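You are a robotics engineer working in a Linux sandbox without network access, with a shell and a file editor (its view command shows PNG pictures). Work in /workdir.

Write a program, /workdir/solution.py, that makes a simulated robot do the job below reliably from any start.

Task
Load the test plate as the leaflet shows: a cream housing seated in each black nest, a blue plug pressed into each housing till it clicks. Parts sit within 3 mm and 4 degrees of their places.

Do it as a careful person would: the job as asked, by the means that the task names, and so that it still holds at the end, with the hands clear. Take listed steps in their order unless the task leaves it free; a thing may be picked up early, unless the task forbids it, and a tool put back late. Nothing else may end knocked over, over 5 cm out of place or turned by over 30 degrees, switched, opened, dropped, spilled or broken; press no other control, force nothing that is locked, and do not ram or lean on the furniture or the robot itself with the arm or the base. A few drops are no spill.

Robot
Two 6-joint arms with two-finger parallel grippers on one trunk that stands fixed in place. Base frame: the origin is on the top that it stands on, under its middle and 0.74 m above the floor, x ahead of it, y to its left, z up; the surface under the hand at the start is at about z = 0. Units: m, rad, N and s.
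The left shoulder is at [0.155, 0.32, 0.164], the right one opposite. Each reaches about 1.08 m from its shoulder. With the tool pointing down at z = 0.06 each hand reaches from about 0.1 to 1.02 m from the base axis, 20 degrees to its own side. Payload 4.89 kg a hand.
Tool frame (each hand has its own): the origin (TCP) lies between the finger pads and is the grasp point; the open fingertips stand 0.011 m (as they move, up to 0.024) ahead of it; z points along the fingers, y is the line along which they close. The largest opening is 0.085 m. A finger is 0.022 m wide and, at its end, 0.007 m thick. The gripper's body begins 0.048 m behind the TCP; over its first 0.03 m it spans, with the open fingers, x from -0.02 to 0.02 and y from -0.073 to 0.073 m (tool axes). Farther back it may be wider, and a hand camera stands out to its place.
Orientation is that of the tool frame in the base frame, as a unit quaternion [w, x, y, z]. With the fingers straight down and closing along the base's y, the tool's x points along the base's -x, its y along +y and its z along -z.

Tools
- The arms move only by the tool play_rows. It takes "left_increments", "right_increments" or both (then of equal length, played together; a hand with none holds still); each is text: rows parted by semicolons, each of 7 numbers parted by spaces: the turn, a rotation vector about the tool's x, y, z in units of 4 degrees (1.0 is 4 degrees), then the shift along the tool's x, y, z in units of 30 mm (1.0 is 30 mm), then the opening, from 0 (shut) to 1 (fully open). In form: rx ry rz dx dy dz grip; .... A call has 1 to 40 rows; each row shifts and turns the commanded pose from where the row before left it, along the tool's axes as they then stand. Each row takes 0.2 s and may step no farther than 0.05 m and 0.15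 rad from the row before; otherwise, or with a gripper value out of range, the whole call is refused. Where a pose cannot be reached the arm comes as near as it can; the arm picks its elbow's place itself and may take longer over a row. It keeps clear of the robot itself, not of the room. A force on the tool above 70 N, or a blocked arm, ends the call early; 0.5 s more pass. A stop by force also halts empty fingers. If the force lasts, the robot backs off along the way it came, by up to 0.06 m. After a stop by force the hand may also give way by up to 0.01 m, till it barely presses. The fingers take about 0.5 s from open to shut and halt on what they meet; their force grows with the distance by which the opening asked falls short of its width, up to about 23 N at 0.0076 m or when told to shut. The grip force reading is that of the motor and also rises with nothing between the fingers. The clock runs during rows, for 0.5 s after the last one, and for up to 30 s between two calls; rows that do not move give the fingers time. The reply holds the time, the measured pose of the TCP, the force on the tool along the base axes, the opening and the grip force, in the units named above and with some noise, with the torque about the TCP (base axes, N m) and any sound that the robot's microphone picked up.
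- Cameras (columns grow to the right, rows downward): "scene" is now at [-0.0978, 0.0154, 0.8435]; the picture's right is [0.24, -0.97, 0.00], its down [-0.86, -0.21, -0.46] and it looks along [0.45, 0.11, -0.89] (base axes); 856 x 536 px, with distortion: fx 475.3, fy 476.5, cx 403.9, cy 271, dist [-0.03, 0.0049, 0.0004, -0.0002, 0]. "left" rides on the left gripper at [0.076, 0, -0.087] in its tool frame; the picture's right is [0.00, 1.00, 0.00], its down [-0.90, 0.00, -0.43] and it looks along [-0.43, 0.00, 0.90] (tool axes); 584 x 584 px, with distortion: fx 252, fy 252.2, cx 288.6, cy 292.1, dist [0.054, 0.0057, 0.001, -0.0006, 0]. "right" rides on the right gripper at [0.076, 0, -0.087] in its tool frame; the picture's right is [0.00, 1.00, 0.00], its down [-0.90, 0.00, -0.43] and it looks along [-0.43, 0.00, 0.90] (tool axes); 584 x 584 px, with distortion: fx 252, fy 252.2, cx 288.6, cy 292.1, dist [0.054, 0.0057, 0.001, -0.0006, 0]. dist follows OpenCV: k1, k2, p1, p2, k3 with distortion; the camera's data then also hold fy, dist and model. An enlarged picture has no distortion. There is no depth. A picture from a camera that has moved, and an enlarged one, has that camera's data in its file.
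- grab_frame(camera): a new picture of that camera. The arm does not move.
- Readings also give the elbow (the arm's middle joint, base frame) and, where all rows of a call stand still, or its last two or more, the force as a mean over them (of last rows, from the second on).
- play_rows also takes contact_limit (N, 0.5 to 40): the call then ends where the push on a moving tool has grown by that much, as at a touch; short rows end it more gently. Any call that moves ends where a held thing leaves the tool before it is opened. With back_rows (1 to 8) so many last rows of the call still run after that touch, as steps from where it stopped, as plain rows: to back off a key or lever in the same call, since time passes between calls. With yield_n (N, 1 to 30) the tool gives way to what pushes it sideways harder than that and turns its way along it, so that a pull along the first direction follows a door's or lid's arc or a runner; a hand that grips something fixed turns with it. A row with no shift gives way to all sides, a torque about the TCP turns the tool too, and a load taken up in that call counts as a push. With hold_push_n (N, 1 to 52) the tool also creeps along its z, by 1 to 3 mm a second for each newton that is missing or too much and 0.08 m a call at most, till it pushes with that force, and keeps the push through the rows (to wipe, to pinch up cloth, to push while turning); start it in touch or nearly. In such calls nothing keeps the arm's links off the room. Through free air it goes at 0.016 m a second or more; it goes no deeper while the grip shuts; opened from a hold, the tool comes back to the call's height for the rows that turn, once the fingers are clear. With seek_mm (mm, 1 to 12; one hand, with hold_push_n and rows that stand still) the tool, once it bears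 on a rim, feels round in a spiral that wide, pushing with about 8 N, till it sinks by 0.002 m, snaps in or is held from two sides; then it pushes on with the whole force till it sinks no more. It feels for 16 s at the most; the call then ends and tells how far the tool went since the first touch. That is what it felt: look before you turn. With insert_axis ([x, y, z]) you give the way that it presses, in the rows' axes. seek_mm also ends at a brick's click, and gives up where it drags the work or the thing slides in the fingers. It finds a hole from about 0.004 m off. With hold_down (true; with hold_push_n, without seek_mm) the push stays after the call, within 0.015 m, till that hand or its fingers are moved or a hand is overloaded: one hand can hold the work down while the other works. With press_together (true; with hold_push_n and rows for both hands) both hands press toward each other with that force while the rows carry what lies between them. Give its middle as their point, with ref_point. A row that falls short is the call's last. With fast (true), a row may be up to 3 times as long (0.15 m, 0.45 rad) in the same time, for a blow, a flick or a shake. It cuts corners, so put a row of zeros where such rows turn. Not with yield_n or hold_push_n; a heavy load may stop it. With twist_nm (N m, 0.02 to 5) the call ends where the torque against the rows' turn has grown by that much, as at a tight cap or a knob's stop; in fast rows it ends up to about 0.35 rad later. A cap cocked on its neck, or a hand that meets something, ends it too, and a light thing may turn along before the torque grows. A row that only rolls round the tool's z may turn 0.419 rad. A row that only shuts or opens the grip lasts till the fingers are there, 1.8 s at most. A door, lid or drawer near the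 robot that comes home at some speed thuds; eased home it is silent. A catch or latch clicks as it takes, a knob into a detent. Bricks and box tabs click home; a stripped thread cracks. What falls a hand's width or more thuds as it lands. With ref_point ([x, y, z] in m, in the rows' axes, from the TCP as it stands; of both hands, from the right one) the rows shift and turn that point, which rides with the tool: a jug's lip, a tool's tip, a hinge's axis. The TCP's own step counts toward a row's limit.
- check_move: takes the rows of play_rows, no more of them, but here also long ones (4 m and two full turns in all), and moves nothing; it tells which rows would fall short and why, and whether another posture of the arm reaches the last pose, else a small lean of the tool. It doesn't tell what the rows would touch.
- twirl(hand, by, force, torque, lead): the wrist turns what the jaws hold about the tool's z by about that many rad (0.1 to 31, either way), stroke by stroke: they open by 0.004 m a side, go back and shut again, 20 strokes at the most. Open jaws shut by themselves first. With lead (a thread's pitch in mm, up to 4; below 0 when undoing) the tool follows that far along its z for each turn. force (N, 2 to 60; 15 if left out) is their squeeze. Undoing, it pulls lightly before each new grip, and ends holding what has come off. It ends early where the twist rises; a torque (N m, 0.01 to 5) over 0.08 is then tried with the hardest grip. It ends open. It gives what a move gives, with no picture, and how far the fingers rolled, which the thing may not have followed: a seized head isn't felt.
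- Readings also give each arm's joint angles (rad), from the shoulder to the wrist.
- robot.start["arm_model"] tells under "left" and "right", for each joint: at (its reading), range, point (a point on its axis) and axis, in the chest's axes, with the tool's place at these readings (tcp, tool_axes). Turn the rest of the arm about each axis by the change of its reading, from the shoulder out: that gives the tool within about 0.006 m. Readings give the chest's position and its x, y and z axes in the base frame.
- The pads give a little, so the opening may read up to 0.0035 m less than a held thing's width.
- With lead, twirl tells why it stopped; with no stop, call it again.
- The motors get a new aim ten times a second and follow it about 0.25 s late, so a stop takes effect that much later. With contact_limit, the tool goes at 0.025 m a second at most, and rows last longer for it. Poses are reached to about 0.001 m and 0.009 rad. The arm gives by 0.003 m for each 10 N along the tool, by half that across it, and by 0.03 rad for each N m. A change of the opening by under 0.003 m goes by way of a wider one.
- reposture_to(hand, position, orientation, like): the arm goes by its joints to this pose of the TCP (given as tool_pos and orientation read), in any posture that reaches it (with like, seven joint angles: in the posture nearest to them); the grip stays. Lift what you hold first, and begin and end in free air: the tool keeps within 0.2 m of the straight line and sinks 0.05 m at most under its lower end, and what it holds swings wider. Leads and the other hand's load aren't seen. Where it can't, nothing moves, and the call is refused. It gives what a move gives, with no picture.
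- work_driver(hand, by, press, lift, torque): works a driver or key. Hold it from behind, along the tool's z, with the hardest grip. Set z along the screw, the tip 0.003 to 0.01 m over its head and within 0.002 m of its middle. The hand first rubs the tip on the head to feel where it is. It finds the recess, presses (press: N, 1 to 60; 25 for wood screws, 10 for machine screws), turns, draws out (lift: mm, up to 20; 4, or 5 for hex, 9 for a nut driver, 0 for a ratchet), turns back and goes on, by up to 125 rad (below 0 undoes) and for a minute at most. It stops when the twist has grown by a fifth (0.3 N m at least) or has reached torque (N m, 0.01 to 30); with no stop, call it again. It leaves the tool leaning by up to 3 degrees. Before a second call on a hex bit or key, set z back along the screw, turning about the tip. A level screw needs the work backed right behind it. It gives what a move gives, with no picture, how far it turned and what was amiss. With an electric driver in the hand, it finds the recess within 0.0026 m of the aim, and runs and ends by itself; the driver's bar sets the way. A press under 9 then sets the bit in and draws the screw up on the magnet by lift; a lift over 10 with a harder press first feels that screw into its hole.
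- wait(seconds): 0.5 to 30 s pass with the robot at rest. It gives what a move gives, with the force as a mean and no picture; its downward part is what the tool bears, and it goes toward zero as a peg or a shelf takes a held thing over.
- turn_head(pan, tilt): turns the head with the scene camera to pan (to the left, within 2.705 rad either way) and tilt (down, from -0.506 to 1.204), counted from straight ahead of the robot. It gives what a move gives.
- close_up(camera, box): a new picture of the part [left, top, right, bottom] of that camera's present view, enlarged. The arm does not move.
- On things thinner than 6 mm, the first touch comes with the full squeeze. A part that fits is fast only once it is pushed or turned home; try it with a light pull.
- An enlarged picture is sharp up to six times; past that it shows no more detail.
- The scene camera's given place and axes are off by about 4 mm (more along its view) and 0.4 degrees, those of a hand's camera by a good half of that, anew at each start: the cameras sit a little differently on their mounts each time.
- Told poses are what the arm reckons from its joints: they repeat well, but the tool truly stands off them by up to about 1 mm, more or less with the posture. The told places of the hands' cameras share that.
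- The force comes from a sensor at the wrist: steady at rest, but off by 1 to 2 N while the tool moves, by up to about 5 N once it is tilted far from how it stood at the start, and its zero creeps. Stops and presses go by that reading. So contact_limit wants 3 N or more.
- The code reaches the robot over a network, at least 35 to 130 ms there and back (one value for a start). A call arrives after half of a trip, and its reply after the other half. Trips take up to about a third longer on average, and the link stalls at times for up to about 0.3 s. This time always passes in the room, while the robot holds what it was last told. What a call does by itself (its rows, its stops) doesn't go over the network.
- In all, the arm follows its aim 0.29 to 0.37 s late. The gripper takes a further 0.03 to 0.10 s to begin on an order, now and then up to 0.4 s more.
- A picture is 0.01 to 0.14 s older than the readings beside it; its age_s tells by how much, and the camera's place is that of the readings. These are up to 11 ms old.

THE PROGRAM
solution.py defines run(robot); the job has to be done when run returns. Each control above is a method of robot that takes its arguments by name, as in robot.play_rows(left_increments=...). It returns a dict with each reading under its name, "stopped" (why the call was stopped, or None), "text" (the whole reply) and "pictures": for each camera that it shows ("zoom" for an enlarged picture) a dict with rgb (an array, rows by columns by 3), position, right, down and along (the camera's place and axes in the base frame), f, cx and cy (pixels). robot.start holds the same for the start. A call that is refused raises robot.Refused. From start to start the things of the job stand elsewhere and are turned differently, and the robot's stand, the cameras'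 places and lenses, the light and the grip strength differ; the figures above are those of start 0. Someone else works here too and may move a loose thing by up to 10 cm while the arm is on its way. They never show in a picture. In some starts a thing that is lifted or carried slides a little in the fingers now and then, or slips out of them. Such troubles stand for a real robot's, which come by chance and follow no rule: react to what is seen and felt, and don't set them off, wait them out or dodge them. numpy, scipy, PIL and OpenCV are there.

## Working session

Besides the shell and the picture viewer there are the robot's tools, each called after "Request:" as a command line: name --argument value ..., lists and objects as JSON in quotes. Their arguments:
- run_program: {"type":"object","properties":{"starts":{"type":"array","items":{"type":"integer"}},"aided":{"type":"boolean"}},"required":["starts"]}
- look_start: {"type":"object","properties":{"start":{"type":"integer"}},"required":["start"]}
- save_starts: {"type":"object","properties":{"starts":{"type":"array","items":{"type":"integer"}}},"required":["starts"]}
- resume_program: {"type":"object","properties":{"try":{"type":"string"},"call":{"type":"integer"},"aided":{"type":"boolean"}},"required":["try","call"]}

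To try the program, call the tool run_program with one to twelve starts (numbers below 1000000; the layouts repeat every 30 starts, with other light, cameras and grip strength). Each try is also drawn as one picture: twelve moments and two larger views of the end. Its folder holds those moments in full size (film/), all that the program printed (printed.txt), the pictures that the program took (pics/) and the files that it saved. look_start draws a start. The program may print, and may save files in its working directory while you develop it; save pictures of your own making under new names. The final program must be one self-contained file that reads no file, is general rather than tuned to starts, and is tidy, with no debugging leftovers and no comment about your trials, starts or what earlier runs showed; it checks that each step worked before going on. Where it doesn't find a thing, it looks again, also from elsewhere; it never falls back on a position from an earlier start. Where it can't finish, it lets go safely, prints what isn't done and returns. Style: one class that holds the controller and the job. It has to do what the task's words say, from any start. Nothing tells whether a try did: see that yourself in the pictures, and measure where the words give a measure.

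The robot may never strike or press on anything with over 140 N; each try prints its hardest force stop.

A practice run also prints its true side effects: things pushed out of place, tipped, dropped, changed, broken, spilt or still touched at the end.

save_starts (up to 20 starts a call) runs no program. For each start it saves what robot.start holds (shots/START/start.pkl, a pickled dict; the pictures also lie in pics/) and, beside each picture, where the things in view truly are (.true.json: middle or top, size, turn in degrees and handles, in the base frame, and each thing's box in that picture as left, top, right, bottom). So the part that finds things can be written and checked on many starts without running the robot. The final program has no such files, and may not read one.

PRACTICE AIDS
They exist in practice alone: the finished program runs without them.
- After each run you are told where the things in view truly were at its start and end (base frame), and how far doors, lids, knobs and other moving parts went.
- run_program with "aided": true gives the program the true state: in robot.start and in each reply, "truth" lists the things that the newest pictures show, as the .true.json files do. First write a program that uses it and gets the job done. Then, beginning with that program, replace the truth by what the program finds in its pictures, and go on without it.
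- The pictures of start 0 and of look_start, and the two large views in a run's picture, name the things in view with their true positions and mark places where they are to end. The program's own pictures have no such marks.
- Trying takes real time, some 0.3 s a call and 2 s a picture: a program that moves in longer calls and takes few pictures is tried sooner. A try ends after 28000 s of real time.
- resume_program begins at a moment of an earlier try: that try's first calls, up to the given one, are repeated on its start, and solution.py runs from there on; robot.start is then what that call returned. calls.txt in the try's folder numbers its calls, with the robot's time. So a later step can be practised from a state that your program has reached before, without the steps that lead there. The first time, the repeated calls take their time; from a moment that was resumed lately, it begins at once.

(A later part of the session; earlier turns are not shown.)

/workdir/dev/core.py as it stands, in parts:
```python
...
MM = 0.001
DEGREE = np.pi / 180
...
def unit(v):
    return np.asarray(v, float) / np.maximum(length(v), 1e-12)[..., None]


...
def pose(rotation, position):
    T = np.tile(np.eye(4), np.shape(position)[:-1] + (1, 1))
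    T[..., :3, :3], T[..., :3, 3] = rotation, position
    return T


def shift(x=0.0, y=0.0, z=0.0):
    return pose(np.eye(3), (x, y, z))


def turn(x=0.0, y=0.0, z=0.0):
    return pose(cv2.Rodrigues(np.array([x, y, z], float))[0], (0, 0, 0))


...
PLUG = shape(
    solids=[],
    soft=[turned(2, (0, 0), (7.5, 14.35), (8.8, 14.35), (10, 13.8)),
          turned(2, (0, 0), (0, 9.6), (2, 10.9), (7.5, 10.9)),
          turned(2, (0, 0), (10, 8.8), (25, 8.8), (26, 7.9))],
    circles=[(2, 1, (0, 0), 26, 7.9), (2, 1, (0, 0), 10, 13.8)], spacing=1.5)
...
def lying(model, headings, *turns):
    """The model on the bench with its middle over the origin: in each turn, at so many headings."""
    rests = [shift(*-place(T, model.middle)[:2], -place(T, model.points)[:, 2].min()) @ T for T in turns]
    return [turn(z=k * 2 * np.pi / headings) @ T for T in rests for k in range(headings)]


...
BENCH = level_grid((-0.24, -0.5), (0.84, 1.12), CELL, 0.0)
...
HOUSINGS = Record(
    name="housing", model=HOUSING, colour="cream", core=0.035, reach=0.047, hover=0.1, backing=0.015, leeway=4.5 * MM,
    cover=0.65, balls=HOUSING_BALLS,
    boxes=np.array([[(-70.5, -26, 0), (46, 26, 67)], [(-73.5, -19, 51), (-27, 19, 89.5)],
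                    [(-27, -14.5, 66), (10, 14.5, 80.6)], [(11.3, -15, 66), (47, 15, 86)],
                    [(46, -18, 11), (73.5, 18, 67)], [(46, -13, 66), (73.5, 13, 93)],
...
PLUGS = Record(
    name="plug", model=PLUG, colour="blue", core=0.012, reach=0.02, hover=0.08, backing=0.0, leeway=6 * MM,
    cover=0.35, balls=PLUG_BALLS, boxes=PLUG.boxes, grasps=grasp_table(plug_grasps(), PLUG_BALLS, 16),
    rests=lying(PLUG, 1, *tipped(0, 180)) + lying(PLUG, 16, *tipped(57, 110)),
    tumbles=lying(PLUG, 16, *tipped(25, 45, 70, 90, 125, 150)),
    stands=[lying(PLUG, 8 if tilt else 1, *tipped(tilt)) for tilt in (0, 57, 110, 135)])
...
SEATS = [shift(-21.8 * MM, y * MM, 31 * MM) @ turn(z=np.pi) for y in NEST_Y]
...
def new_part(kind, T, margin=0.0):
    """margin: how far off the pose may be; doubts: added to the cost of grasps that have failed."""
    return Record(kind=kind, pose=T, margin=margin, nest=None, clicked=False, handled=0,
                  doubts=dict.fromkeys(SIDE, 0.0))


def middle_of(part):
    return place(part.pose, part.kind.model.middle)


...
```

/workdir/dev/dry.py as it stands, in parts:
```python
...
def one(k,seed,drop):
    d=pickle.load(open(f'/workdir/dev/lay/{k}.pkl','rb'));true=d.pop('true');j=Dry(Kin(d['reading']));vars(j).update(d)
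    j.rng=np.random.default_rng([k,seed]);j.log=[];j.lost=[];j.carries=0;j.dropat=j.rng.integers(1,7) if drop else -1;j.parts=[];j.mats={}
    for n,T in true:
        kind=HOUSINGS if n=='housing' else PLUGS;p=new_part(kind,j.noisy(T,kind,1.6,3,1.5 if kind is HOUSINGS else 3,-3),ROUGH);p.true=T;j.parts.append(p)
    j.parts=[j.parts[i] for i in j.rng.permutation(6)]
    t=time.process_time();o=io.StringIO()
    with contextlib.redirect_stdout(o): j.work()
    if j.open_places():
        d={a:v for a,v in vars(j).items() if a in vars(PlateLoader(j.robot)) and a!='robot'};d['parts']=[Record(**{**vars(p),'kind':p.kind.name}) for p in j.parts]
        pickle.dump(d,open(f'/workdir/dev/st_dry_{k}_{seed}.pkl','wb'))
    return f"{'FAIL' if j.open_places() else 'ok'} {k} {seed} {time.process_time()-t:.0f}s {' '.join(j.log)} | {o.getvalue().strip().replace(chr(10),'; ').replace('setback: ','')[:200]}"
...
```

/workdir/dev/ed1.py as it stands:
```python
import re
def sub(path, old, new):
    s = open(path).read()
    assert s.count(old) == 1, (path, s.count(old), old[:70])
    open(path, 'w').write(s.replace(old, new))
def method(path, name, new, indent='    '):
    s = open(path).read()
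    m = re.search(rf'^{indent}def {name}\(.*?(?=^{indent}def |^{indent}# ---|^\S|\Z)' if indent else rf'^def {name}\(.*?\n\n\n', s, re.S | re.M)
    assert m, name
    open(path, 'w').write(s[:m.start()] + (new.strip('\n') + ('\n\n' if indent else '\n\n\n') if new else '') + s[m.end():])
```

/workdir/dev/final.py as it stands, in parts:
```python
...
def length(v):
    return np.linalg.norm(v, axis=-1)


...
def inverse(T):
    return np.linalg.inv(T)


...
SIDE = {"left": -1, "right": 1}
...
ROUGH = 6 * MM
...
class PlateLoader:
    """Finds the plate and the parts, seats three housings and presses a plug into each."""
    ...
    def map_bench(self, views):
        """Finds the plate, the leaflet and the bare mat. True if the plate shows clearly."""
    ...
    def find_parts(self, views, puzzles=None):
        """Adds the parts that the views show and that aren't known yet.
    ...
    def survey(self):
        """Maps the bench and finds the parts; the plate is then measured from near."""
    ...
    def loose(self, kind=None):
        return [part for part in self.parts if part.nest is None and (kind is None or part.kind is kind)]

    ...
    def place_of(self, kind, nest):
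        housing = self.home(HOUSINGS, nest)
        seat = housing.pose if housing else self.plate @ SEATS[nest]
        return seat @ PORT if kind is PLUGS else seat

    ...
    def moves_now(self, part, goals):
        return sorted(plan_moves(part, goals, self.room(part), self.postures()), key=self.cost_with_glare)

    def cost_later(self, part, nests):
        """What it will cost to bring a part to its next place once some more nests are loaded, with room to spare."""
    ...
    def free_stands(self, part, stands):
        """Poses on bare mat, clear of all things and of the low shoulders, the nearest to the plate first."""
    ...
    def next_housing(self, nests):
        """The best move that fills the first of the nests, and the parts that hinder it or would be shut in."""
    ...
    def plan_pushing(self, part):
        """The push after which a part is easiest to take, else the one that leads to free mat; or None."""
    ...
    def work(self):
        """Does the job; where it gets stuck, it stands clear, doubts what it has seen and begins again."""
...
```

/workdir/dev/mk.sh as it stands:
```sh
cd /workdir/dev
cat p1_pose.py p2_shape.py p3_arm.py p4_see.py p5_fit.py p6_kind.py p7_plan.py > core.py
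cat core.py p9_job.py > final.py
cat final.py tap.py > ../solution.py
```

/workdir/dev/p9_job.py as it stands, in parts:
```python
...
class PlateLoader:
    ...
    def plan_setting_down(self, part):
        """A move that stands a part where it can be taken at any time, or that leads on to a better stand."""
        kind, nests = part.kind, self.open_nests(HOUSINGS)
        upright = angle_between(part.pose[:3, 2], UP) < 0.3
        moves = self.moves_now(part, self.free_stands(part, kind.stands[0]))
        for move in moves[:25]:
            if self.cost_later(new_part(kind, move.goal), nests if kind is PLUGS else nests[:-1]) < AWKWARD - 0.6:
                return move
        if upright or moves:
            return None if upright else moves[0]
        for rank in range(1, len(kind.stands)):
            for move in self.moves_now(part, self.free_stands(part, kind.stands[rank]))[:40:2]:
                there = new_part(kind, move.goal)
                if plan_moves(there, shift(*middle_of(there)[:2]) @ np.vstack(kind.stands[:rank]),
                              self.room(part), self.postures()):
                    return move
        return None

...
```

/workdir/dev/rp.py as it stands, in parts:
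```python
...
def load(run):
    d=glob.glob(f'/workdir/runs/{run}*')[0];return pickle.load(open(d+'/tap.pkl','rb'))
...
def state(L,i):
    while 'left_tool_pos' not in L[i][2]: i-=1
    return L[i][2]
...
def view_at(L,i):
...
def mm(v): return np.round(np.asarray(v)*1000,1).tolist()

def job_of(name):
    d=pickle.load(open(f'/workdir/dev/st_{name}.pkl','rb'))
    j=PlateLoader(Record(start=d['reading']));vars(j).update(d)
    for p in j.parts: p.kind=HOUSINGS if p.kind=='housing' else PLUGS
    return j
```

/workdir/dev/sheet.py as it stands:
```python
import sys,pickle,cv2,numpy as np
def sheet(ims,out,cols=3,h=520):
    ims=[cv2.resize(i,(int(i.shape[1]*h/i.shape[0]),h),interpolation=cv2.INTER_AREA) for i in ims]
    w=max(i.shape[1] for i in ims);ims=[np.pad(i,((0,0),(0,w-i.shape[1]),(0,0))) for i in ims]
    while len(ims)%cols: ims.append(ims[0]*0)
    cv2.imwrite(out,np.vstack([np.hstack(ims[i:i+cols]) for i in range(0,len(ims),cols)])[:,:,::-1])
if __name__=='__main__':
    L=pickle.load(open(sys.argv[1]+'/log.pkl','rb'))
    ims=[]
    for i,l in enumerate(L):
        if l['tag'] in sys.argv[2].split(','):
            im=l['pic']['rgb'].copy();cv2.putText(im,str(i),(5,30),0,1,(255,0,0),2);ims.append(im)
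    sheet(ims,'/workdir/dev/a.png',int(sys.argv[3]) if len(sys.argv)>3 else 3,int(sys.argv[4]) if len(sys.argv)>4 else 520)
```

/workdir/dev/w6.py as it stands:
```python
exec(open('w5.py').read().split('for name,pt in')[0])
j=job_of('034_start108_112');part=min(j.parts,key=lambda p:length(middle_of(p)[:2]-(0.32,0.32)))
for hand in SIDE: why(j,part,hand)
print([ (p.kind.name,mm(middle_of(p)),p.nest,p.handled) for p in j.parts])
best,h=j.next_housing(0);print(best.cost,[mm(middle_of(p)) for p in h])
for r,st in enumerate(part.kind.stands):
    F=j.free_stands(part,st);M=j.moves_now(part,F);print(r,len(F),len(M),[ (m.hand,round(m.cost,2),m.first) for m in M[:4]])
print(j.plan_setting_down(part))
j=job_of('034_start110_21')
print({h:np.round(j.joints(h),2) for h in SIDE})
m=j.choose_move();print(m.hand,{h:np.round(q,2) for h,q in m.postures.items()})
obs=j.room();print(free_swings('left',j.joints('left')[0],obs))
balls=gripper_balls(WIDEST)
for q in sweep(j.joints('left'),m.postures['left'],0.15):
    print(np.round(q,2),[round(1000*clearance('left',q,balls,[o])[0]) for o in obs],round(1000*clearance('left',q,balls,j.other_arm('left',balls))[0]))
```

```bash
cd /workdir/dev; cat > w2.py <<'E'
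exec(open('rp.py').read())
import json,time
L=load('043_start172')
I=[i for i,(n,a,r) in enumerate(L[:22]) if n=='grab_frame']
names=['008_left','012_left','014_scene','019_right','023_right','027_right']
L=list(L)
for i,n in zip(I,names):
    nm,a,r=L[i];p=dict(r['pictures'][a['camera']]);c=json.load(open(f'../runs/042_start172/pics/{n}.json'))
    p.update({k:c[k] for k in('position','right','down','along')});p['rgb']=cv2.imencode('.png',cv2.imread(f'../runs/042_start172/pics/{n}.png')[:,:,::-1])[1]
    L[i]=(nm,a,{**r,'pictures':{a['camera']:p}})
views=[view_at(L,i) for i in I]
j=PlateLoader(Record(start=state(L,I[-1])))
j.map_bench(views[:5]);j.find_parts(views[:5]);j.surveyed=j.map_bench(views)
print(mm(j.plate[:3,3]),mm(j.fixtures[1].pose[:3,3]),j.bare.sum(),[(p.kind.name,mm(middle_of(p))) for p in j.parts])
d={a:v for a,v in vars(j).items() if a!='robot'};d['reading']={a:v for a,v in d['reading'].items() if a not in('pictures','truth')};d['parts']=[Record(**{**vars(p),'kind':p.kind.name}) for p in j.parts]
pickle.dump(d,open('st_042_172.pkl','wb'))
cv2.imwrite('a.png',cv2.resize(np.uint8(j.bare*150+j.allowed*60),None,fx=2,fy=2))
E
python w2.py; cat > w3.py <<'E'
exec(open('rp.py').read())
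j=job_of('042_172')
for rough in (1,0):
    for p in j.loose(HOUSINGS): p.margin=ROUGH if rough else MM
    best,hind=j.next_housing([0,1,2])
    print('best',mm(middle_of(best.part)),best.cost,'hindered',[mm(middle_of(p)) for p in hind])
    for p in j.loose(HOUSINGS):
        st=j.free_stands(p,p.kind.stands[0]);mv=j.moves_now(p,st)
        print(mm(middle_of(p)),len(st),len(mv),[round(m.cost,2) for m in j.moves_now(p,[j.place_of(HOUSINGS,0)])[:1]])
        print('   ',[(mm(m.goal[:2,3]),round(float(m.cost),1),round(float(j.cost_later(new_part(p.kind,m.goal),[0,1])),1)) for m in mv[:25:3]])
E
python w3.py
```

```text
[304.5, 365.5, -0.0] [464.9, 388.6, 0.4] 22442 [('housing', [300.4, 665.1, 64.3]), ('housing', [203.9, 653.6, 62.0]), ('housing', [109.9, 639.1, 62.9]), ('plug', [114.4, 261.9, 11.3]), ('plug', [118.5, 139.4, 5.1]), ('plug', [406.8, 391.3, 12.2])]
best [203.9, 653.6, 62.0] 0.829959990158128 hindered [[109.9, 639.1, 62.9]]
[300.4, 665.1, 64.3] 92 85 [np.float64(0.8)]
    [([400.0, 700.0], 0.2, 5.0), ([420.0, 720.0], 0.3, 5.0), ([580.0, 700.0], 0.3, 5.0), ([560.0, 740.0], 0.3, 5.0), ([420.0, 610.5], 0.4, 5.0), ([500.0, 700.0], 0.4, 5.0), ([420.0, 700.0], 0.4, 5.0), ([560.0, 740.0], 0.4, 5.0), ([470.5, 740.0], 0.4, 5.0)]
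[203.9, 653.6, 62.0] 92 83 [np.float64(0.83)]
    [([440.0, 640.0], 0.5, 5.0), ([420.0, 620.0], 0.5, 5.0), ([440.0, 680.0], 0.5, 5.0), ([500.0, 700.0], 0.6, 5.0), ([480.0, 740.0], 0.6, 5.0), ([493.3, 693.3], 0.6, 5.0), ([470.5, 740.0], 0.7, 5.0), ([520.0, 680.0], 0.7, 5.0), ([413.3, 706.7], 0.7, 5.0)]
[109.9, 639.1, 62.9] 92 82 [np.float64(0.87)]
    [([-20.0, 700.0], 0.8, 5.0), ([420.0, 720.0], 0.9, 5.0), ([440.0, 680.0], 0.9, 5.0), ([-40.0, 700.0], 0.9, 5.0), ([400.0, 700.0], 0.9, 5.0), ([420.0, 620.0], 1.0, 5.0), ([560.0, 740.0], 1.0, 5.0), ([-20.0, 140.0], 1.0, 0.4), ([-20.0, 700.0], 1.1, 5.0)]
best [203.9, 653.6, 62.0] 0.786003542096038 hindered [[109.9, 639.1, 62.9]]
[300.4, 665.1, 64.3] 92 85 [np.float64(0.77)]
    [([400.0, 700.0], 0.2, 5.0), ([420.0, 720.0], 0.2, 5.0), ([580.0, 700.0], 0.3, 5.0), ([560.0, 740.0], 0.3, 5.0), ([420.0, 610.5], 0.3, 5.0), ([500.0, 700.0], 0.3, 5.0), ([420.0, 700.0], 0.3, 5.0), ([560.0, 740.0], 0.4, 5.0), ([470.5, 740.0], 0.4, 5.0)]
[203.9, 653.6, 62.0] 92 83 [np.float64(0.79)]
    [([440.0, 640.0], 0.4, 5.0), ([500.0, 700.0], 0.4, 5.0), ([420.0, 700.0], 0.5, 5.0), ([560.0, 740.0], 0.5, 5.0), ([440.0, 680.0], 0.5, 5.0), ([420.0, 610.5], 0.6, 5.0), ([420.0, 620.0], 0.6, 5.0), ([400.0, 690.5], 0.6, 5.0), ([500.0, 700.0], 0.6, 5.0)]
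[109.9, 639.1, 62.9] 92 82 [np.float64(0.83)]
    [([-20.0, 700.0], 0.8, 5.0), ([-20.0, 700.0], 0.8, 5.0), ([420.0, 620.0], 0.8, 5.0), ([400.0, 700.0], 0.8, 5.0), ([420.0, 700.0], 0.9, 5.0), ([420.0, 620.0], 0.9, 5.0), ([560.0, 740.0], 0.9, 5.0), ([-20.0, 140.0], 1.0, 0.4), ([-26.7, 693.3], 1.0, 5.0)]
```

```bash
cd /workdir/dev; cat > w3.py <<'E'
exec(open('rp.py').read())
import time
j=job_of('042_172')
for p in j.loose(HOUSINGS)[1:]:
    t=time.process_time();st=j.free_stands(p,p.kind.stands[0]);mv=j.moves_now(p,st);t1=time.process_time()
    c=[float(j.cost_later(new_part(p.kind,m.goal),[0,1])) for m in mv]
    print(mm(middle_of(p)),len(st),len(mv),round(t1-t,1),round(time.process_time()-t1,1))
    print('   ',[(k,mm(m.goal[:2,3]),round(float(m.cost),1),round(x,1)) for k,(m,x) in enumerate(zip(mv,c)) if x<5])
E
python w3.py; cat > w4.py <<'E'
exec(open('rp.py').read())
import json
d='../runs/042_start181/pics/'
A=[];b=[]
for n in ['272_left','319_right','154_right']:
    c=json.load(open(d+n+'.json'));rgb=cv2.imread(d+n+'.png')[:,:,::-1].astype(float)
    p=np.array([.575,-.04,.012])-c['position'];q=np.array([p@c['right'],p@c['down'],p@c['along']]);u,v=q[:2]/q[2]*c['f']+(c['cx'],c['cy'])
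    off={'272_left':(215,195),'319_right':(170,210),'154_right':(183,218)}[n]
    px=np.array([int(u),int(v)])+np.array(off)/3-60
    r=cv2.undistortPoints(px.reshape(1,1,2),np.array([[c['f'],0,c['cx']],[0,c['fy'],c['cy']],[0,0,1]]),np.array(c['dist'])).ravel()
    w=unit(r[0]*np.array(c['right'])+r[1]*np.array(c['down'])+c['along']);e=np.array(c['position'])
    print(n,mm(e+w*(.013-e[2])/w[2]))
j=job_of('042_172')
d=pickle.load(open('lay/1.pkl','rb'));true=d.pop('true');j=PlateLoader(Record(start=d['reading']));vars(j).update(d)
print(mm(j.fixtures[1].pose[:3,3]),mm(j.fixtures[2].boxes[0,0]),mm(BENCH[j.allowed].max(0)))
j.parts=[new_part(HOUSINGS,j.plate@SEATS[n],MM) for n in range(3)]
for n,p in enumerate(j.parts): p.nest=n
for y in (-.06,-.045,-.03,-.015):
  for x in (.6,.63):
    out=[]
    for R in (turn(),turn(y=57*DEGREE),turn(x=57*DEGREE),turn(x=-110*DEGREE)):
        p=new_part(PLUGS,shift(x,y)@lying(PLUG,1,R)[0],MM);j.parts=j.parts[:3]+[p]
        mv=j.moves_now(p,j.free_stands(p,np.vstack(PLUGS.stands))[::10])
        out.append(round(float(mv[0].cost),1) if mv else ('push' if j.plan_pushing(p) else None))
    print(x,y,out,flush=True)
E
timeout 400 python w4.py
```

```text
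[203.9, 653.6, 62.0] 92 83 7.3 11.7
    [(29, [-60.0, 140.0], 0.7, 0.4), (32, [-26.7, 146.7], 0.8, 0.4), (33, [-20.0, 140.0], 0.8, 0.4), (34, [420.0, 629.5], 0.8, 1.6), (35, [-20.0, 140.0], 0.8, 0.4), (36, [-20.0, 140.0], 0.8, 0.5), (38, [-20.0, 140.0], 0.8, 0.7), (44, [480.0, 100.0], 0.9, 0.6), (55, [-80.0, 169.5], 1.1, 0.7), (56, [-26.7, 133.3], 1.1, 0.7), (57, [-13.3, 133.3], 1.1, 0.9), (60, [470.5, 100.0], 1.1, 0.8), (61, [-13.3, 146.7], 1.1, 0.8), (65, [489.5, 100.0], 1.1, 1.0), (67, [-60.0, 140.0], 1.2, 1.0), (69, [480.0, 100.0], 1.2, 1.3), (70, [0.0, 120.0], 1.4, 1.3), (71, [0.0, 120.0], 1.4, 1.1), (72, [-9.5, 120.0], 1.5, 1.2), (73, [-80.0, 150.5], 1.6, 0.9), (74, [9.5, 120.0], 1.6, 1.4), (80, [560.0, 100.0], 2.0, 1.9)]
[109.9, 639.1, 62.9] 92 82 5.1 11.8
    [(21, [-20.0, 140.0], 1.0, 0.4), (38, [420.0, 629.5], 1.2, 1.6), (39, [480.0, 100.0], 1.2, 1.3), (52, [-20.0, 140.0], 1.4, 0.7), (53, [489.5, 100.0], 1.4, 1.0), (57, [-60.0, 140.0], 1.4, 1.0), (58, [-20.0, 140.0], 1.4, 0.5), (61, [-60.0, 140.0], 1.5, 0.4), (63, [-20.0, 140.0], 1.5, 0.4), (65, [-26.7, 146.7], 1.6, 0.4), (66, [-9.5, 120.0], 1.6, 1.2), (68, [-13.3, 133.3], 1.7, 0.9), (69, [9.5, 120.0], 1.7, 1.4), (71, [-80.0, 150.5], 1.8, 0.9), (72, [-26.7, 133.3], 1.8, 0.7), (77, [0.0, 120.0], 2.0, 1.3), (78, [0.0, 120.0], 2.0, 1.1), (79, [480.0, 100.0], 2.1, 0.6), (80, [-13.3, 146.7], 2.4, 0.8), (81, [470.5, 100.0], 2.6, 0.8)]
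272_left [586.9, -40.3, 13.0]
319_right [588.8, -33.9, 13.0]
154_right [591.6, -38.2, 13.0]
[536.9, 156.6, 0.2] [728.0, -2000.0, 0.0] [756.0, 816.0, 0.0]
0.6 -0.06 [None, None, None, None]
0.63 -0.06 [None, None, None, None]
0.6 -0.045 [None, None, None, None]
```

```bash
cd /workdir/dev; cat > e52.py <<'E'
exec(open('ed1.py').read())
sub('p9_job.py','for move in moves[:25]:','for move in moves:')
E
python e52.py; sh mk.sh; grep -h INSPECT ../runs/041_*/notes.txt ../runs/043_*/notes.txt | sed 's/np.float64//g; s/, /,/g' | awk '{print $4,$8,$11,$12,$13,$14}' | head -70; grep -n "\[:[0-9][0-9]*[]:]" p9_job.py p7_plan.py | grep -v "\[:[1-3]\]" 
```

```text
housing[334.7,224.5,83.2] err[-0.3,-0.5,0.2] off [-1.2,-0.0] 0.1 0.46
housing[333.3,224.0,83.2] err[0.3,-1.0,0.2] off [0.8,0.5] -0.1 0.48
housing[333.8,115.3,83.2] err[-0.2,0.3,0.2] off [0.1,-1.0] 0.1 0.45
housing[333.6,3.4,83.2] err[-0.4,-0.6,0.2] off [0.4,0.7] -0.1 0.46
housing[333.2,525.3,83.2] err[0.2,-0.7,0.2] off [0.6,-0.7] 0.3 0.46
housing[333.1,414.0,83.2] err[0.1,0.0,0.2] off [0.8,0.8] -0.1 0.52
housing[333.5,304.5,83.2] err[-0.5,0.5,0.2] off [0.1,-0.1] 0.1 0.55
housing[332.8,275.6,83.2] err[-1.2,-0.4,0.2] off [0.1,-0.5] 0.0 0.44
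housing[332.4,164.3,83.2] err[-0.6,0.3,0.2] off [0.8,0.2] -0.3 0.49
housing[332.3,53.3,83.2] err[-0.7,-0.7,0.2] off [0.8,0.8] -0.1 0.49
housing[335.1,176.2,83.2] err[0.1,0.2,0.2] off [-1.4,-1.2] -0.2 0.48
housing[333.3,175.4,83.2] err[-0.7,0.4,0.2] off [0.4,-0.6] -0.3 0.47
housing[332.9,64.6,83.2] err[-0.1,-0.4,0.2] off [0.7,-0.3] 0.2 0.52
housing[332.8,-46.3,83.2] err[-0.2,-0.3,0.2] off [1.0,0.3] 0.2 0.54
housing[282.3,474.8,83.2] err[-1.7,-0.2,0.2] off [0.1,0.6] 0.1 0.41
housing[282.3,366.2,83.2] err[-0.7,0.2,0.2] off [-0.1,-1.2] 0.3 0.45
housing[282.1,254.7,83.2] err[-0.9,-0.3,0.2] off [0.4,0.0] -0.3 0.45
housing[280.5,475.1,83.2] err[-2.5,0.1,0.2] off [0.7,0.1] 0.4 0.5
housing[282.7,366.0,83.2] err[-1.3,0.0,0.2] off [-0.2,-1.5] -0.6 0.47
housing[282.2,363.3,83.2] err[-1.8,-0.7,0.2] off [0.2,0.7] 0.1 0.52
housing[282.8,255.1,83.2] err[-0.2,1.1,0.2] off [1.2,0.1] 0.3 0.47
housing[331.4,275.6,83.2] err[-1.6,-0.4,0.2] off [0.2,-1.0] -0.1 0.44
housing[330.9,163.9,83.2] err[-2.1,-0.1,0.2] off [0.8,0.8] 0.0 0.48
housing[331.4,54.3,83.2] err[-1.6,-0.7,0.2] off [0.1,-0.0] 0.2 0.5
housing[336.0,525.6,83.2] err[-0.0,-0.4,0.2] off [-1.7,-0.5] -0.1 0.44
housing[333.7,525.0,83.2] err[0.7,-0.0,0.2] off [0.7,0.1] -0.1 0.46
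housing[334.7,415.3,83.2] err[0.7,0.3,0.2] off [-0.1,-0.4] 0.3 0.48
housing[334.6,303.8,83.2] err[0.6,-0.2,0.2] off [-0.0,0.4] -0.1 0.52
housing[334.6,224.5,83.2] err[-0.4,-0.5,0.2] off [-0.9,-0.1] -0.4 0.51
housing[333.4,223.8,83.2] err[0.4,-0.2,0.2] off [0.5,0.6] -0.1 0.5
housing[334.7,114.3,83.2] err[-0.3,-0.7,0.2] off [-1.0,-0.1] -0.1 0.47
housing[332.3,114.0,83.2] err[-0.7,-0.0,0.2] off [1.2,0.1] -0.2 0.49
housing[333.4,3.0,83.2] err[-0.6,-0.0,0.2] off [0.4,0.6] -0.1 0.45
housing[335.2,623.7,83.2] err[0.2,-0.3,0.2] off [-1.6,0.4] -0.4 0.43
housing[332.8,623.5,83.2] err[-0.2,-0.5,0.2] off [0.7,1.0] -0.2 0.43
housing[332.3,515.7,83.2] err[-0.7,-1.3,0.2] off [1.0,-1.9] -0.4 0.38
housing[332.5,513.7,83.2] err[-0.5,-0.3,0.2] off [0.8,0.1] 0.4 0.44
housing[331.5,403.5,83.2] err[-1.5,-0.5,0.2] off [0.4,0.8] 0.3 0.49
housing[331.7,625.2,83.2] err[-1.3,0.2,0.2] off [0.9,0.2] -0.2 0.45
housing[332.3,517.2,83.2] err[-0.7,0.2,0.2] off [0.7,-1.9] 0.3 0.46
housing[332.3,516.0,83.2] err[-0.7,1.0,0.2] off [0.7,-0.8] 0.2 0.48
housing[331.2,403.9,83.2] err[-0.8,0.9,0.2] off [1.7,1.1] -0.5 0.49
housing[332.3,404.1,83.2] err[-0.7,0.1,0.2] off [1.0,0.6] -0.1 0.48
housing[285.8,475.3,83.2] err[-0.2,-0.7,0.2] off [-1.8,-0.2] -0.1 0.46
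housing[282.4,475.2,83.2] err[-0.6,0.2,0.2] off [1.3,-0.0] -0.0 0.51
housing[284.0,365.9,83.2] err[0.0,-0.1,0.2] off [0.1,-0.8] 0.7 0.52
housing[284.0,254.9,83.2] err[0.0,-0.1,0.2] off [0.0,0.1] 0.1 0.51
housing[285.5,474.7,83.2] err[0.5,-0.3,0.2] off [-1.8,-0.3] -0.4 0.45
housing[283.3,474.5,83.2] err[0.3,-0.5,0.2] off [0.4,-0.2] 0.1 0.49
housing[285.5,364.4,83.2] err[-0.5,-0.6,0.2] off [-1.2,0.0] 0.2 0.48
housing[284.2,363.8,83.2] err[0.2,-1.2,0.2] off [0.1,0.4] -0.1 0.46
housing[284.4,254.0,83.2] err[-0.6,0.0,0.2] off [-0.7,0.1] -0.5 0.55
housing[333.4,225.4,83.2] err[-0.6,0.4,0.2] off [-0.2,0.2] 0.2 0.52
housing[333.6,115.7,83.2] err[-0.4,0.7,0.2] off [-0.5,-0.4] 0.1 0.53
housing[334.2,6.0,83.2] err[-0.8,0.0,0.2] off [-1.1,-1.0] 0.2 0.54
housing[332.3,5.2,83.2] err[-0.7,0.2,0.2] off [0.7,-0.2] 0.2 0.52
p9_job.py:443:            for move in self.moves_now(part, self.free_stands(part, kind.stands[rank]))[:40:2]:
p7_plan.py:153:    stand_in = new_part(Record(**{**vars(kind), "grasps": grasp_table(grasps, kind.balls[:0], 1)}), part.pose)
```

```bash
cd /workdir/dev; cat > e53.py <<'E'
exec(open('ed1.py').read())
sub('p9_job.py','kind.stands[rank]))[:40:2]:','kind.stands[rank]))[::2]:')
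E
python e53.py; sh mk.sh; python lint.py | tail -2
python - <<'E'
import pickle,numpy as np
exec(open('rp.py').read())
d=pickle.load(open('st_042_172.pkl','rb'));o=pickle.load(open('lay/22.pkl','rb'))
d['true']=o['true'];d['parts']=[];pickle.dump(d,open('lay/52.pkl','wb'))
E
rm -f x1.log x2.log; (OMP_NUM_THREADS=1 timeout 500 python dry.py old/final_042.py x1.log 0:7 0 52 &  OMP_NUM_THREADS=1 timeout 500 python dry.py final.py x2.log 0:7 0 52; wait); cat x1.log; echo; cat x2.log
```

```text
no doc: ['__init__']
0 long 0
ok 52 0 40s lH*:1.1 lH0:0.9 lH1:0.7 lH2:0.4 lP0:0.9 rP1:0.6 rP2:0.3 | 
ok 52 1 37s lH*:1.1 lH0:0.8 lH1:0.7 lH2:0.5 lP0:1.0 lP1:0.6 rP2:0.5 | 
ok 52 2 36s lH*:1.1 lH0:0.9 lH1:0.8 lH2:0.5 lP0:1.1 rP1:0.9 rP2:0.4 | 
ok 52 3 35s lH*:1.1 lH0:0.8 lH1:0.7 lH2:0.5 lP0:1.1 rP1:0.9 rP2:0.4 | 
ok 52 4 37s lH*:1.1 lH0:0.8 lH1:0.7 lH2:0.5 lP0:1.7 lP2:0.6 rP1:0.5 | 
ok 52 5 36s lH*:1.1 lH0:0.8 lH1:0.7 lH2:0.5 lP0:1.0 lP1:0.6 rP2:0.5 | 
ok 52 6 31s lH*:1.0 lH0:0.9 lH1:0.7 lH2:0.5 lP0:1.3 lP1:0.7 lP2:0.6 | 

ok 52 0 42s lH*:1.1 lH0:0.9 lH1:0.7 lH2:0.4 lP0:0.9 rP1:0.6 rP2:0.3 | 
ok 52 1 37s lH*:1.1 lH0:0.8 lH1:0.7 lH2:0.5 lP0:1.0 lP1:0.6 rP2:0.5 | 
ok 52 2 36s lH*:1.1 lH0:0.9 lH1:0.8 lH2:0.5 lP0:1.1 rP1:0.9 rP2:0.4 | 
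ok 52 3 36s lH*:1.1 lH0:0.8 lH1:0.7 lH2:0.5 lP0:1.1 rP1:0.9 rP2:0.4 | 
ok 52 4 37s lH*:1.1 lH0:0.8 lH1:0.7 lH2:0.5 lP0:1.7 lP2:0.6 rP1:0.5 | 
ok 52 5 36s lH*:1.1 lH0:0.8 lH1:0.7 lH2:0.5 lP0:1.0 lP1:0.6 rP2:0.5 | 
ok 52 6 31s lH*:1.0 lH0:0.9 lH1:0.7 lH2:0.5 lP0:1.3 lP1:0.7 lP2:0.6 | 
```

```bash
cd /workdir/dev; cat > w5.py <<'E'
import sys,json,pickle,time
exec(open(sys.argv[1]).read())
def mm(v): return np.round(np.asarray(v)*1000,1).tolist()
class Stop(BaseException): pass
names=iter(['008_left','012_left','014_scene','019_right','023_right','027_right','032_left','037_left'])
L=pickle.load(open('../runs/043_start172/tap.pkl','rb'))
class Fake:
    class Refused(Exception): pass
    def __init__(s): s.start=s.r={k:v for k,v in L[0][2].items() if k not in('pictures','truth')};s.next=next(names)
    def play_rows(s,**a):
        h='left' if 'left_increments' in a else 'right';w,x,y,z=s.r[h+'_orientation'];T=pose(Rotation.from_quat([x,y,z,w]).as_matrix(),s.r[h+'_tool_pos'])
        for row in a[h+'_increments'].split(';'):
            v=np.array(row.split(),float);T=T@pose(turn(*v[:3]*4*DEGREE)[:3,:3],v[3:6]*.03)
        s.set(h,T);s.r.update({'stopped':None,'text':''});return s.r
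    def set(s,h,T):
        x,y,z,w=Rotation.from_matrix(T[:3,:3]).as_quat();s.r={**s.r,h+'_orientation':[w,x,y,z],h+'_tool_pos':T[:3,3]}
    def wait(s,**a):
        if s.next is None: raise Stop
        h=s.next[4:];s.c=c=json.load(open(f'../runs/042_start172/pics/{s.next}.json'))
        if h in SIDE:
            T=pose(Rotation.from_matrix(np.c_[c['right'],c['down'],c['along']]).as_matrix(),c['position'])@inverse(CAM[h])
            print(s.next,'off',mm(T[:3,3]-s.r[h+'_tool_pos']));s.set(h,T)
        return s.r
    def grab_frame(s,camera):
        p={**s.c,'rgb':cv2.imread(f'../runs/042_start172/pics/{s.next}.png')[:,:,::-1].copy()};s.next=next(names,None)
        return {'pictures':{camera:p}}
CAM={}
for h in SIDE:
    r=L[0][2];c=r['pictures'][h];w,x,y,z=r[h+'_orientation']
    CAM[h]=inverse(pose(Rotation.from_quat([x,y,z,w]).as_matrix(),r[h+'_tool_pos']))@pose(Rotation.from_matrix(np.c_[c['right'],c['down'],c['along']]).as_matrix(),c['position'])
class J(PlateLoader):
    def plan_setting_down(s,p):
        mv=s.moves_now(p,s.free_stands(p,p.kind.stands[0]))
        print('set down',mm(middle_of(p)),len(mv),'good ranks',[k for k,m in enumerate(mv[:45]) if s.cost_later(new_part(p.kind,m.goal),[0,1])<1.8])
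        return super().plan_setting_down(p)
    def approach(s,m):
        print('MOVE',mm(middle_of(m.part)),m.nest,mm(m.goal[:2,3]));raise Stop
j=J(Fake())
try: j.work()
except Stop: pass
E
(python w5.py old/final_042.py > x1.log 2>&1 & python w5.py final.py > x2.log 2>&1; wait); cat x1.log; echo; cat x2.log
```

```text
008_left off [-0.3, -0.3, -1.1]
012_left off [-1.0, 0.3, 0.3]
019_right off [-0.0, 0.8, -1.0]
023_right off [0.6, 0.5, -0.3]
027_right off [1.8, 0.5, 0.8]
set down [109.2, 637.4, 61.5] 82 good ranks [21, 37, 38]
MOVE [109.2, 637.4, 61.5] None [-20.0, 140.0]

008_left off [-0.3, -0.3, -1.1]
012_left off [-1.0, 0.3, 0.3]
019_right off [-0.0, 0.8, -1.0]
023_right off [0.6, 0.5, -0.3]
027_right off [1.8, 0.5, 0.8]
set down [109.2, 637.4, 61.5] 82 good ranks [21, 37, 38]
MOVE [109.2, 637.4, 61.5] None [-20.0, 140.0]
```

```bash
cd /workdir/dev; python - <<'E'
s=open('w5.py').read()
s=s.replace("    def approach(s,m):","""    def survey(s):
        super().survey()
        p=min(s.parts,key=lambda p:length(middle_of(p)-(.203,.652,.06)));p.doubts=dict.fromkeys(SIDE,0.15)
    def approach(s,m):""")
open('w6.py','w').write(s)
E
(python w6.py old/final_042.py > x1.log 2>&1 & python w6.py final.py > x2.log 2>&1; wait); tail -n +6 x1.log; echo; tail -n +6 x2.log
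```

```text
set down [203.6, 653.7, 62.4] 83 good ranks [28, 31, 32, 33, 34, 35, 37, 43]
032_left off [0.7, -0.2, -1.9]
set down [205.3, 652.2, 61.7] 83 good ranks [28, 31, 32, 33, 34, 35, 37, 43]
MOVE [109.2, 637.4, 61.5] 0 [282.0, 475.5]

set down [203.6, 653.7, 62.4] 83 good ranks [28, 31, 32, 33, 34, 35, 37, 43]
MOVE [203.6, 653.7, 62.4] None [-60.0, 140.0]
```

```bash
cd /workdir/dev; sed -i 's/ROUGH);p.true=T;j.parts.append(p)/ROUGH);p.true=T;j.parts.append(p);p.doubts={h:j.rng.uniform(0,.5) for h in SIDE}/' dry.py; grep -c "uniform(0,.5)" dry.py; rm -f x1.log x2.log; (OMP_NUM_THREADS=1 python dry.py final.py x1.log 200:202 0 &  OMP_NUM_THREADS=1 python dry.py final.py x2.log 202:204 0; wait)
```

```text
1
Still running in the background as job /tmp/bash_jobs.1000/d8bea3bda5d8 (pid 15340).
```

```bash
cd /workdir/dev; cat x1.log x2.log | cut -c1-4 | sort | cut -c1-2 | uniq -c; grep -h "FAIL\|PUSH\|gap\| | ." x1.log x2.log; awk 'NF>12' x1.log x2.log | head -40
```

```text
     67 ok
```

```bash
cd /workdir/dev; while [ ! -f /tmp/bash_jobs.1000/d8bea3bda5d8/rc ]; do sleep 5; done; cat x1.log x2.log | cut -c1-2 | sort | uniq -c; grep -h "FAIL\|PUSH\|gap\| | ." x1.log x2.log; awk 'NF>11' x1.log x2.log | head -40
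```

```text
    120 ok
ok 4 200 39s lH*:1.1 lH0:0.9 lH1:0.9 lH2:0.5 lP0:1.1 rP2:0.7 lP1:0.8 | 
ok 6 200 38s lH*:3.7 lH0:0.4 lH1:0.5 lH2:0.6 lP0:1.5 rP2:0.9 lP1:0.6 | 
ok 14 200 37s lH*:0.9 lH0:0.8 lH1:2.3 lH2:0.2 lP0:1.0 rP2:0.8 lP1:0.9 | 
ok 15 200 43s lH*:2.4 lH0:1.0 lH1:0.7 lH2:0.7 lP0:1.1 rP1:0.8 lP2:0.6 | 
ok 17 200 53s rP*:0.9 lH0:1.3 lH1:0.6 lH2:0.6 lP0:1.3 rP2:0.5 lP1:0.6 | 
ok 22 200 66s lH*:1.1 lH0:0.7 lH1:0.8 lH2:1.2 lP0:1.1 rP1:0.9 rP2:0.7 | 
ok 28 200 35s lP*:1.9 lH0:0.5 lH1:0.8 lH2:0.7 lP1:1.8 lP0:1.0 lP2:0.4 | 
ok 29 200 33s lP*:2.1 lH0:0.6 lH1:0.4 lH2:0.4 lP1:1.1 lP0:0.9 lP2:0.4 | 
ok 0 201 43s rH0:0.5 lH1:0.9 lP*:0.9 rH2:0.4 rP0:0.9 lP2:0.6 rP1:0.5 | 
ok 4 201 39s lH*:0.7 lH0:0.9 lH1:0.8 lH2:0.3 lP0:1.5 rP2:0.8 lP1:0.5 | 
ok 6 201 44s lH*:3.5 lH0:0.4 lH1:0.6 lH2:0.4 lP0:1.3 lP1:1.0 lP2:0.7 | 
ok 14 201 55s lH*:1.3 lH0:0.9 lH1:2.3 lH2:0.3 lP0:1.2 lP1:0.7 rP2:0.6 | 
ok 17 201 45s rP*:1.1 lH0:0.6 lH1:0.5 lH2:0.7 lP0:1.6 rP2:0.7 lP1:0.6 | 
ok 22 201 58s lH*:1.3 lH0:0.8 lH1:0.9 lH2:1.2 lP0:1.3 rP2:0.8 rP1:0.7 | 
ok 28 201 34s lP*:2.0 lH0:0.8 lH1:0.5 lH2:0.6 lP0:0.9 lP2:0.9 lP1:0.4 | 
ok 29 201 34s lP*:1.7 lH0:0.4 lH1:0.4 lH2:0.8 lP1:1.1 lP0:0.9 lP2:0.3 | 
ok 4 202 38s lH*:1.1 lH0:0.9 lH1:1.1 lH2:0.6 lP0:1.4 rP2:0.9 lP1:0.9 | 
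ok 5 202 29s lH0:0.6 lH1:0.4 rP*:1.1 lH2:0.4 lP0:0.6 lP1:0.5 rP2:0.4 | 
ok 6 202 38s lH*:3.6 lH0:0.4 lH1:0.4 lH2:0.4 lP0:1.5 lP1:0.6 rP2:0.6 | 
ok 14 202 54s lH*:1.0 lH0:0.8 lH1:2.0 lH2:0.3 lP0:1.4 rP2:0.8 lP1:0.7 | 
ok 17 202 55s rP*:1.0 lH0:0.8 lH1:0.4 lH2:0.6 lP0:1.2 rP2:1.0 lP1:0.6 | 
ok 22 202 55s lH*:1.1 lH0:1.0 lH1:1.2 lH2:1.2 lP0:1.3 rP1:1.0 rP2:0.4 | 
ok 28 202 36s lP*:1.9 lH0:0.8 lH1:0.7 lH2:0.8 lP1:1.0 lP0:1.0 lP2:0.4 | 
ok 29 202 30s lP*:2.1 lH0:0.8 lH1:0.7 lH2:0.5 lP1:1.1 lP0:0.7 lP2:0.4 | 
ok 4 203 46s lH*:0.9 lP*:0.9 lH0:0.9 lH1:0.7 lH2:0.3 lP0:1.5 rP1:0.7 lP2:0.4 | 
ok 6 203 42s lH*:3.7 lH0:0.4 lH1:0.7 lH2:0.4 lP0:1.5 lP1:0.7 rP2:0.7 | 
ok 14 203 52s lH*:1.0 lH0:0.8 lH1:2.1 lH2:0.2 lP0:1.5 rP2:0.7 lP1:0.6 | 
ok 15 203 48s lH*:2.0 lH0:1.0 lH1:0.7 lH2:0.3 lP0:1.2 rP1:0.7 lP2:0.7 | 
ok 17 203 48s rP*:1.0 lH0:0.7 lH1:0.7 lH2:0.6 lP0:1.4 rP1:0.9 rP2:0.4 | 
ok 22 203 62s lH*:1.4 lH0:0.8 lH1:1.2 lH2:1.2 lP0:1.5 rP1:0.8 rP2:0.5 | 
ok 28 203 37s lP*:2.1 lH0:0.8 lH1:0.7 lH2:0.6 lP0:1.0 lP2:1.0 lP1:0.4 | 
ok 29 203 29s lP*:2.2 lH0:0.5 lH1:0.4 lH2:0.5 lP1:1.2 lP0:0.7 lP2:0.4 | 
```

```bash
cd /workdir; cp dev/final.py solution.py; cp dev/final.py dev/old/final_044.py; diff dev/old/final_042.py solution.py
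```

```text
1575c1575
<         for move in moves[:25]:
---
>         for move in moves:
1581c1581
<             for move in self.moves_now(part, self.free_stands(part, kind.stands[rank]))[:40:2]:
---
>             for move in self.moves_now(part, self.free_stands(part, kind.stands[rank]))[::2]:
```

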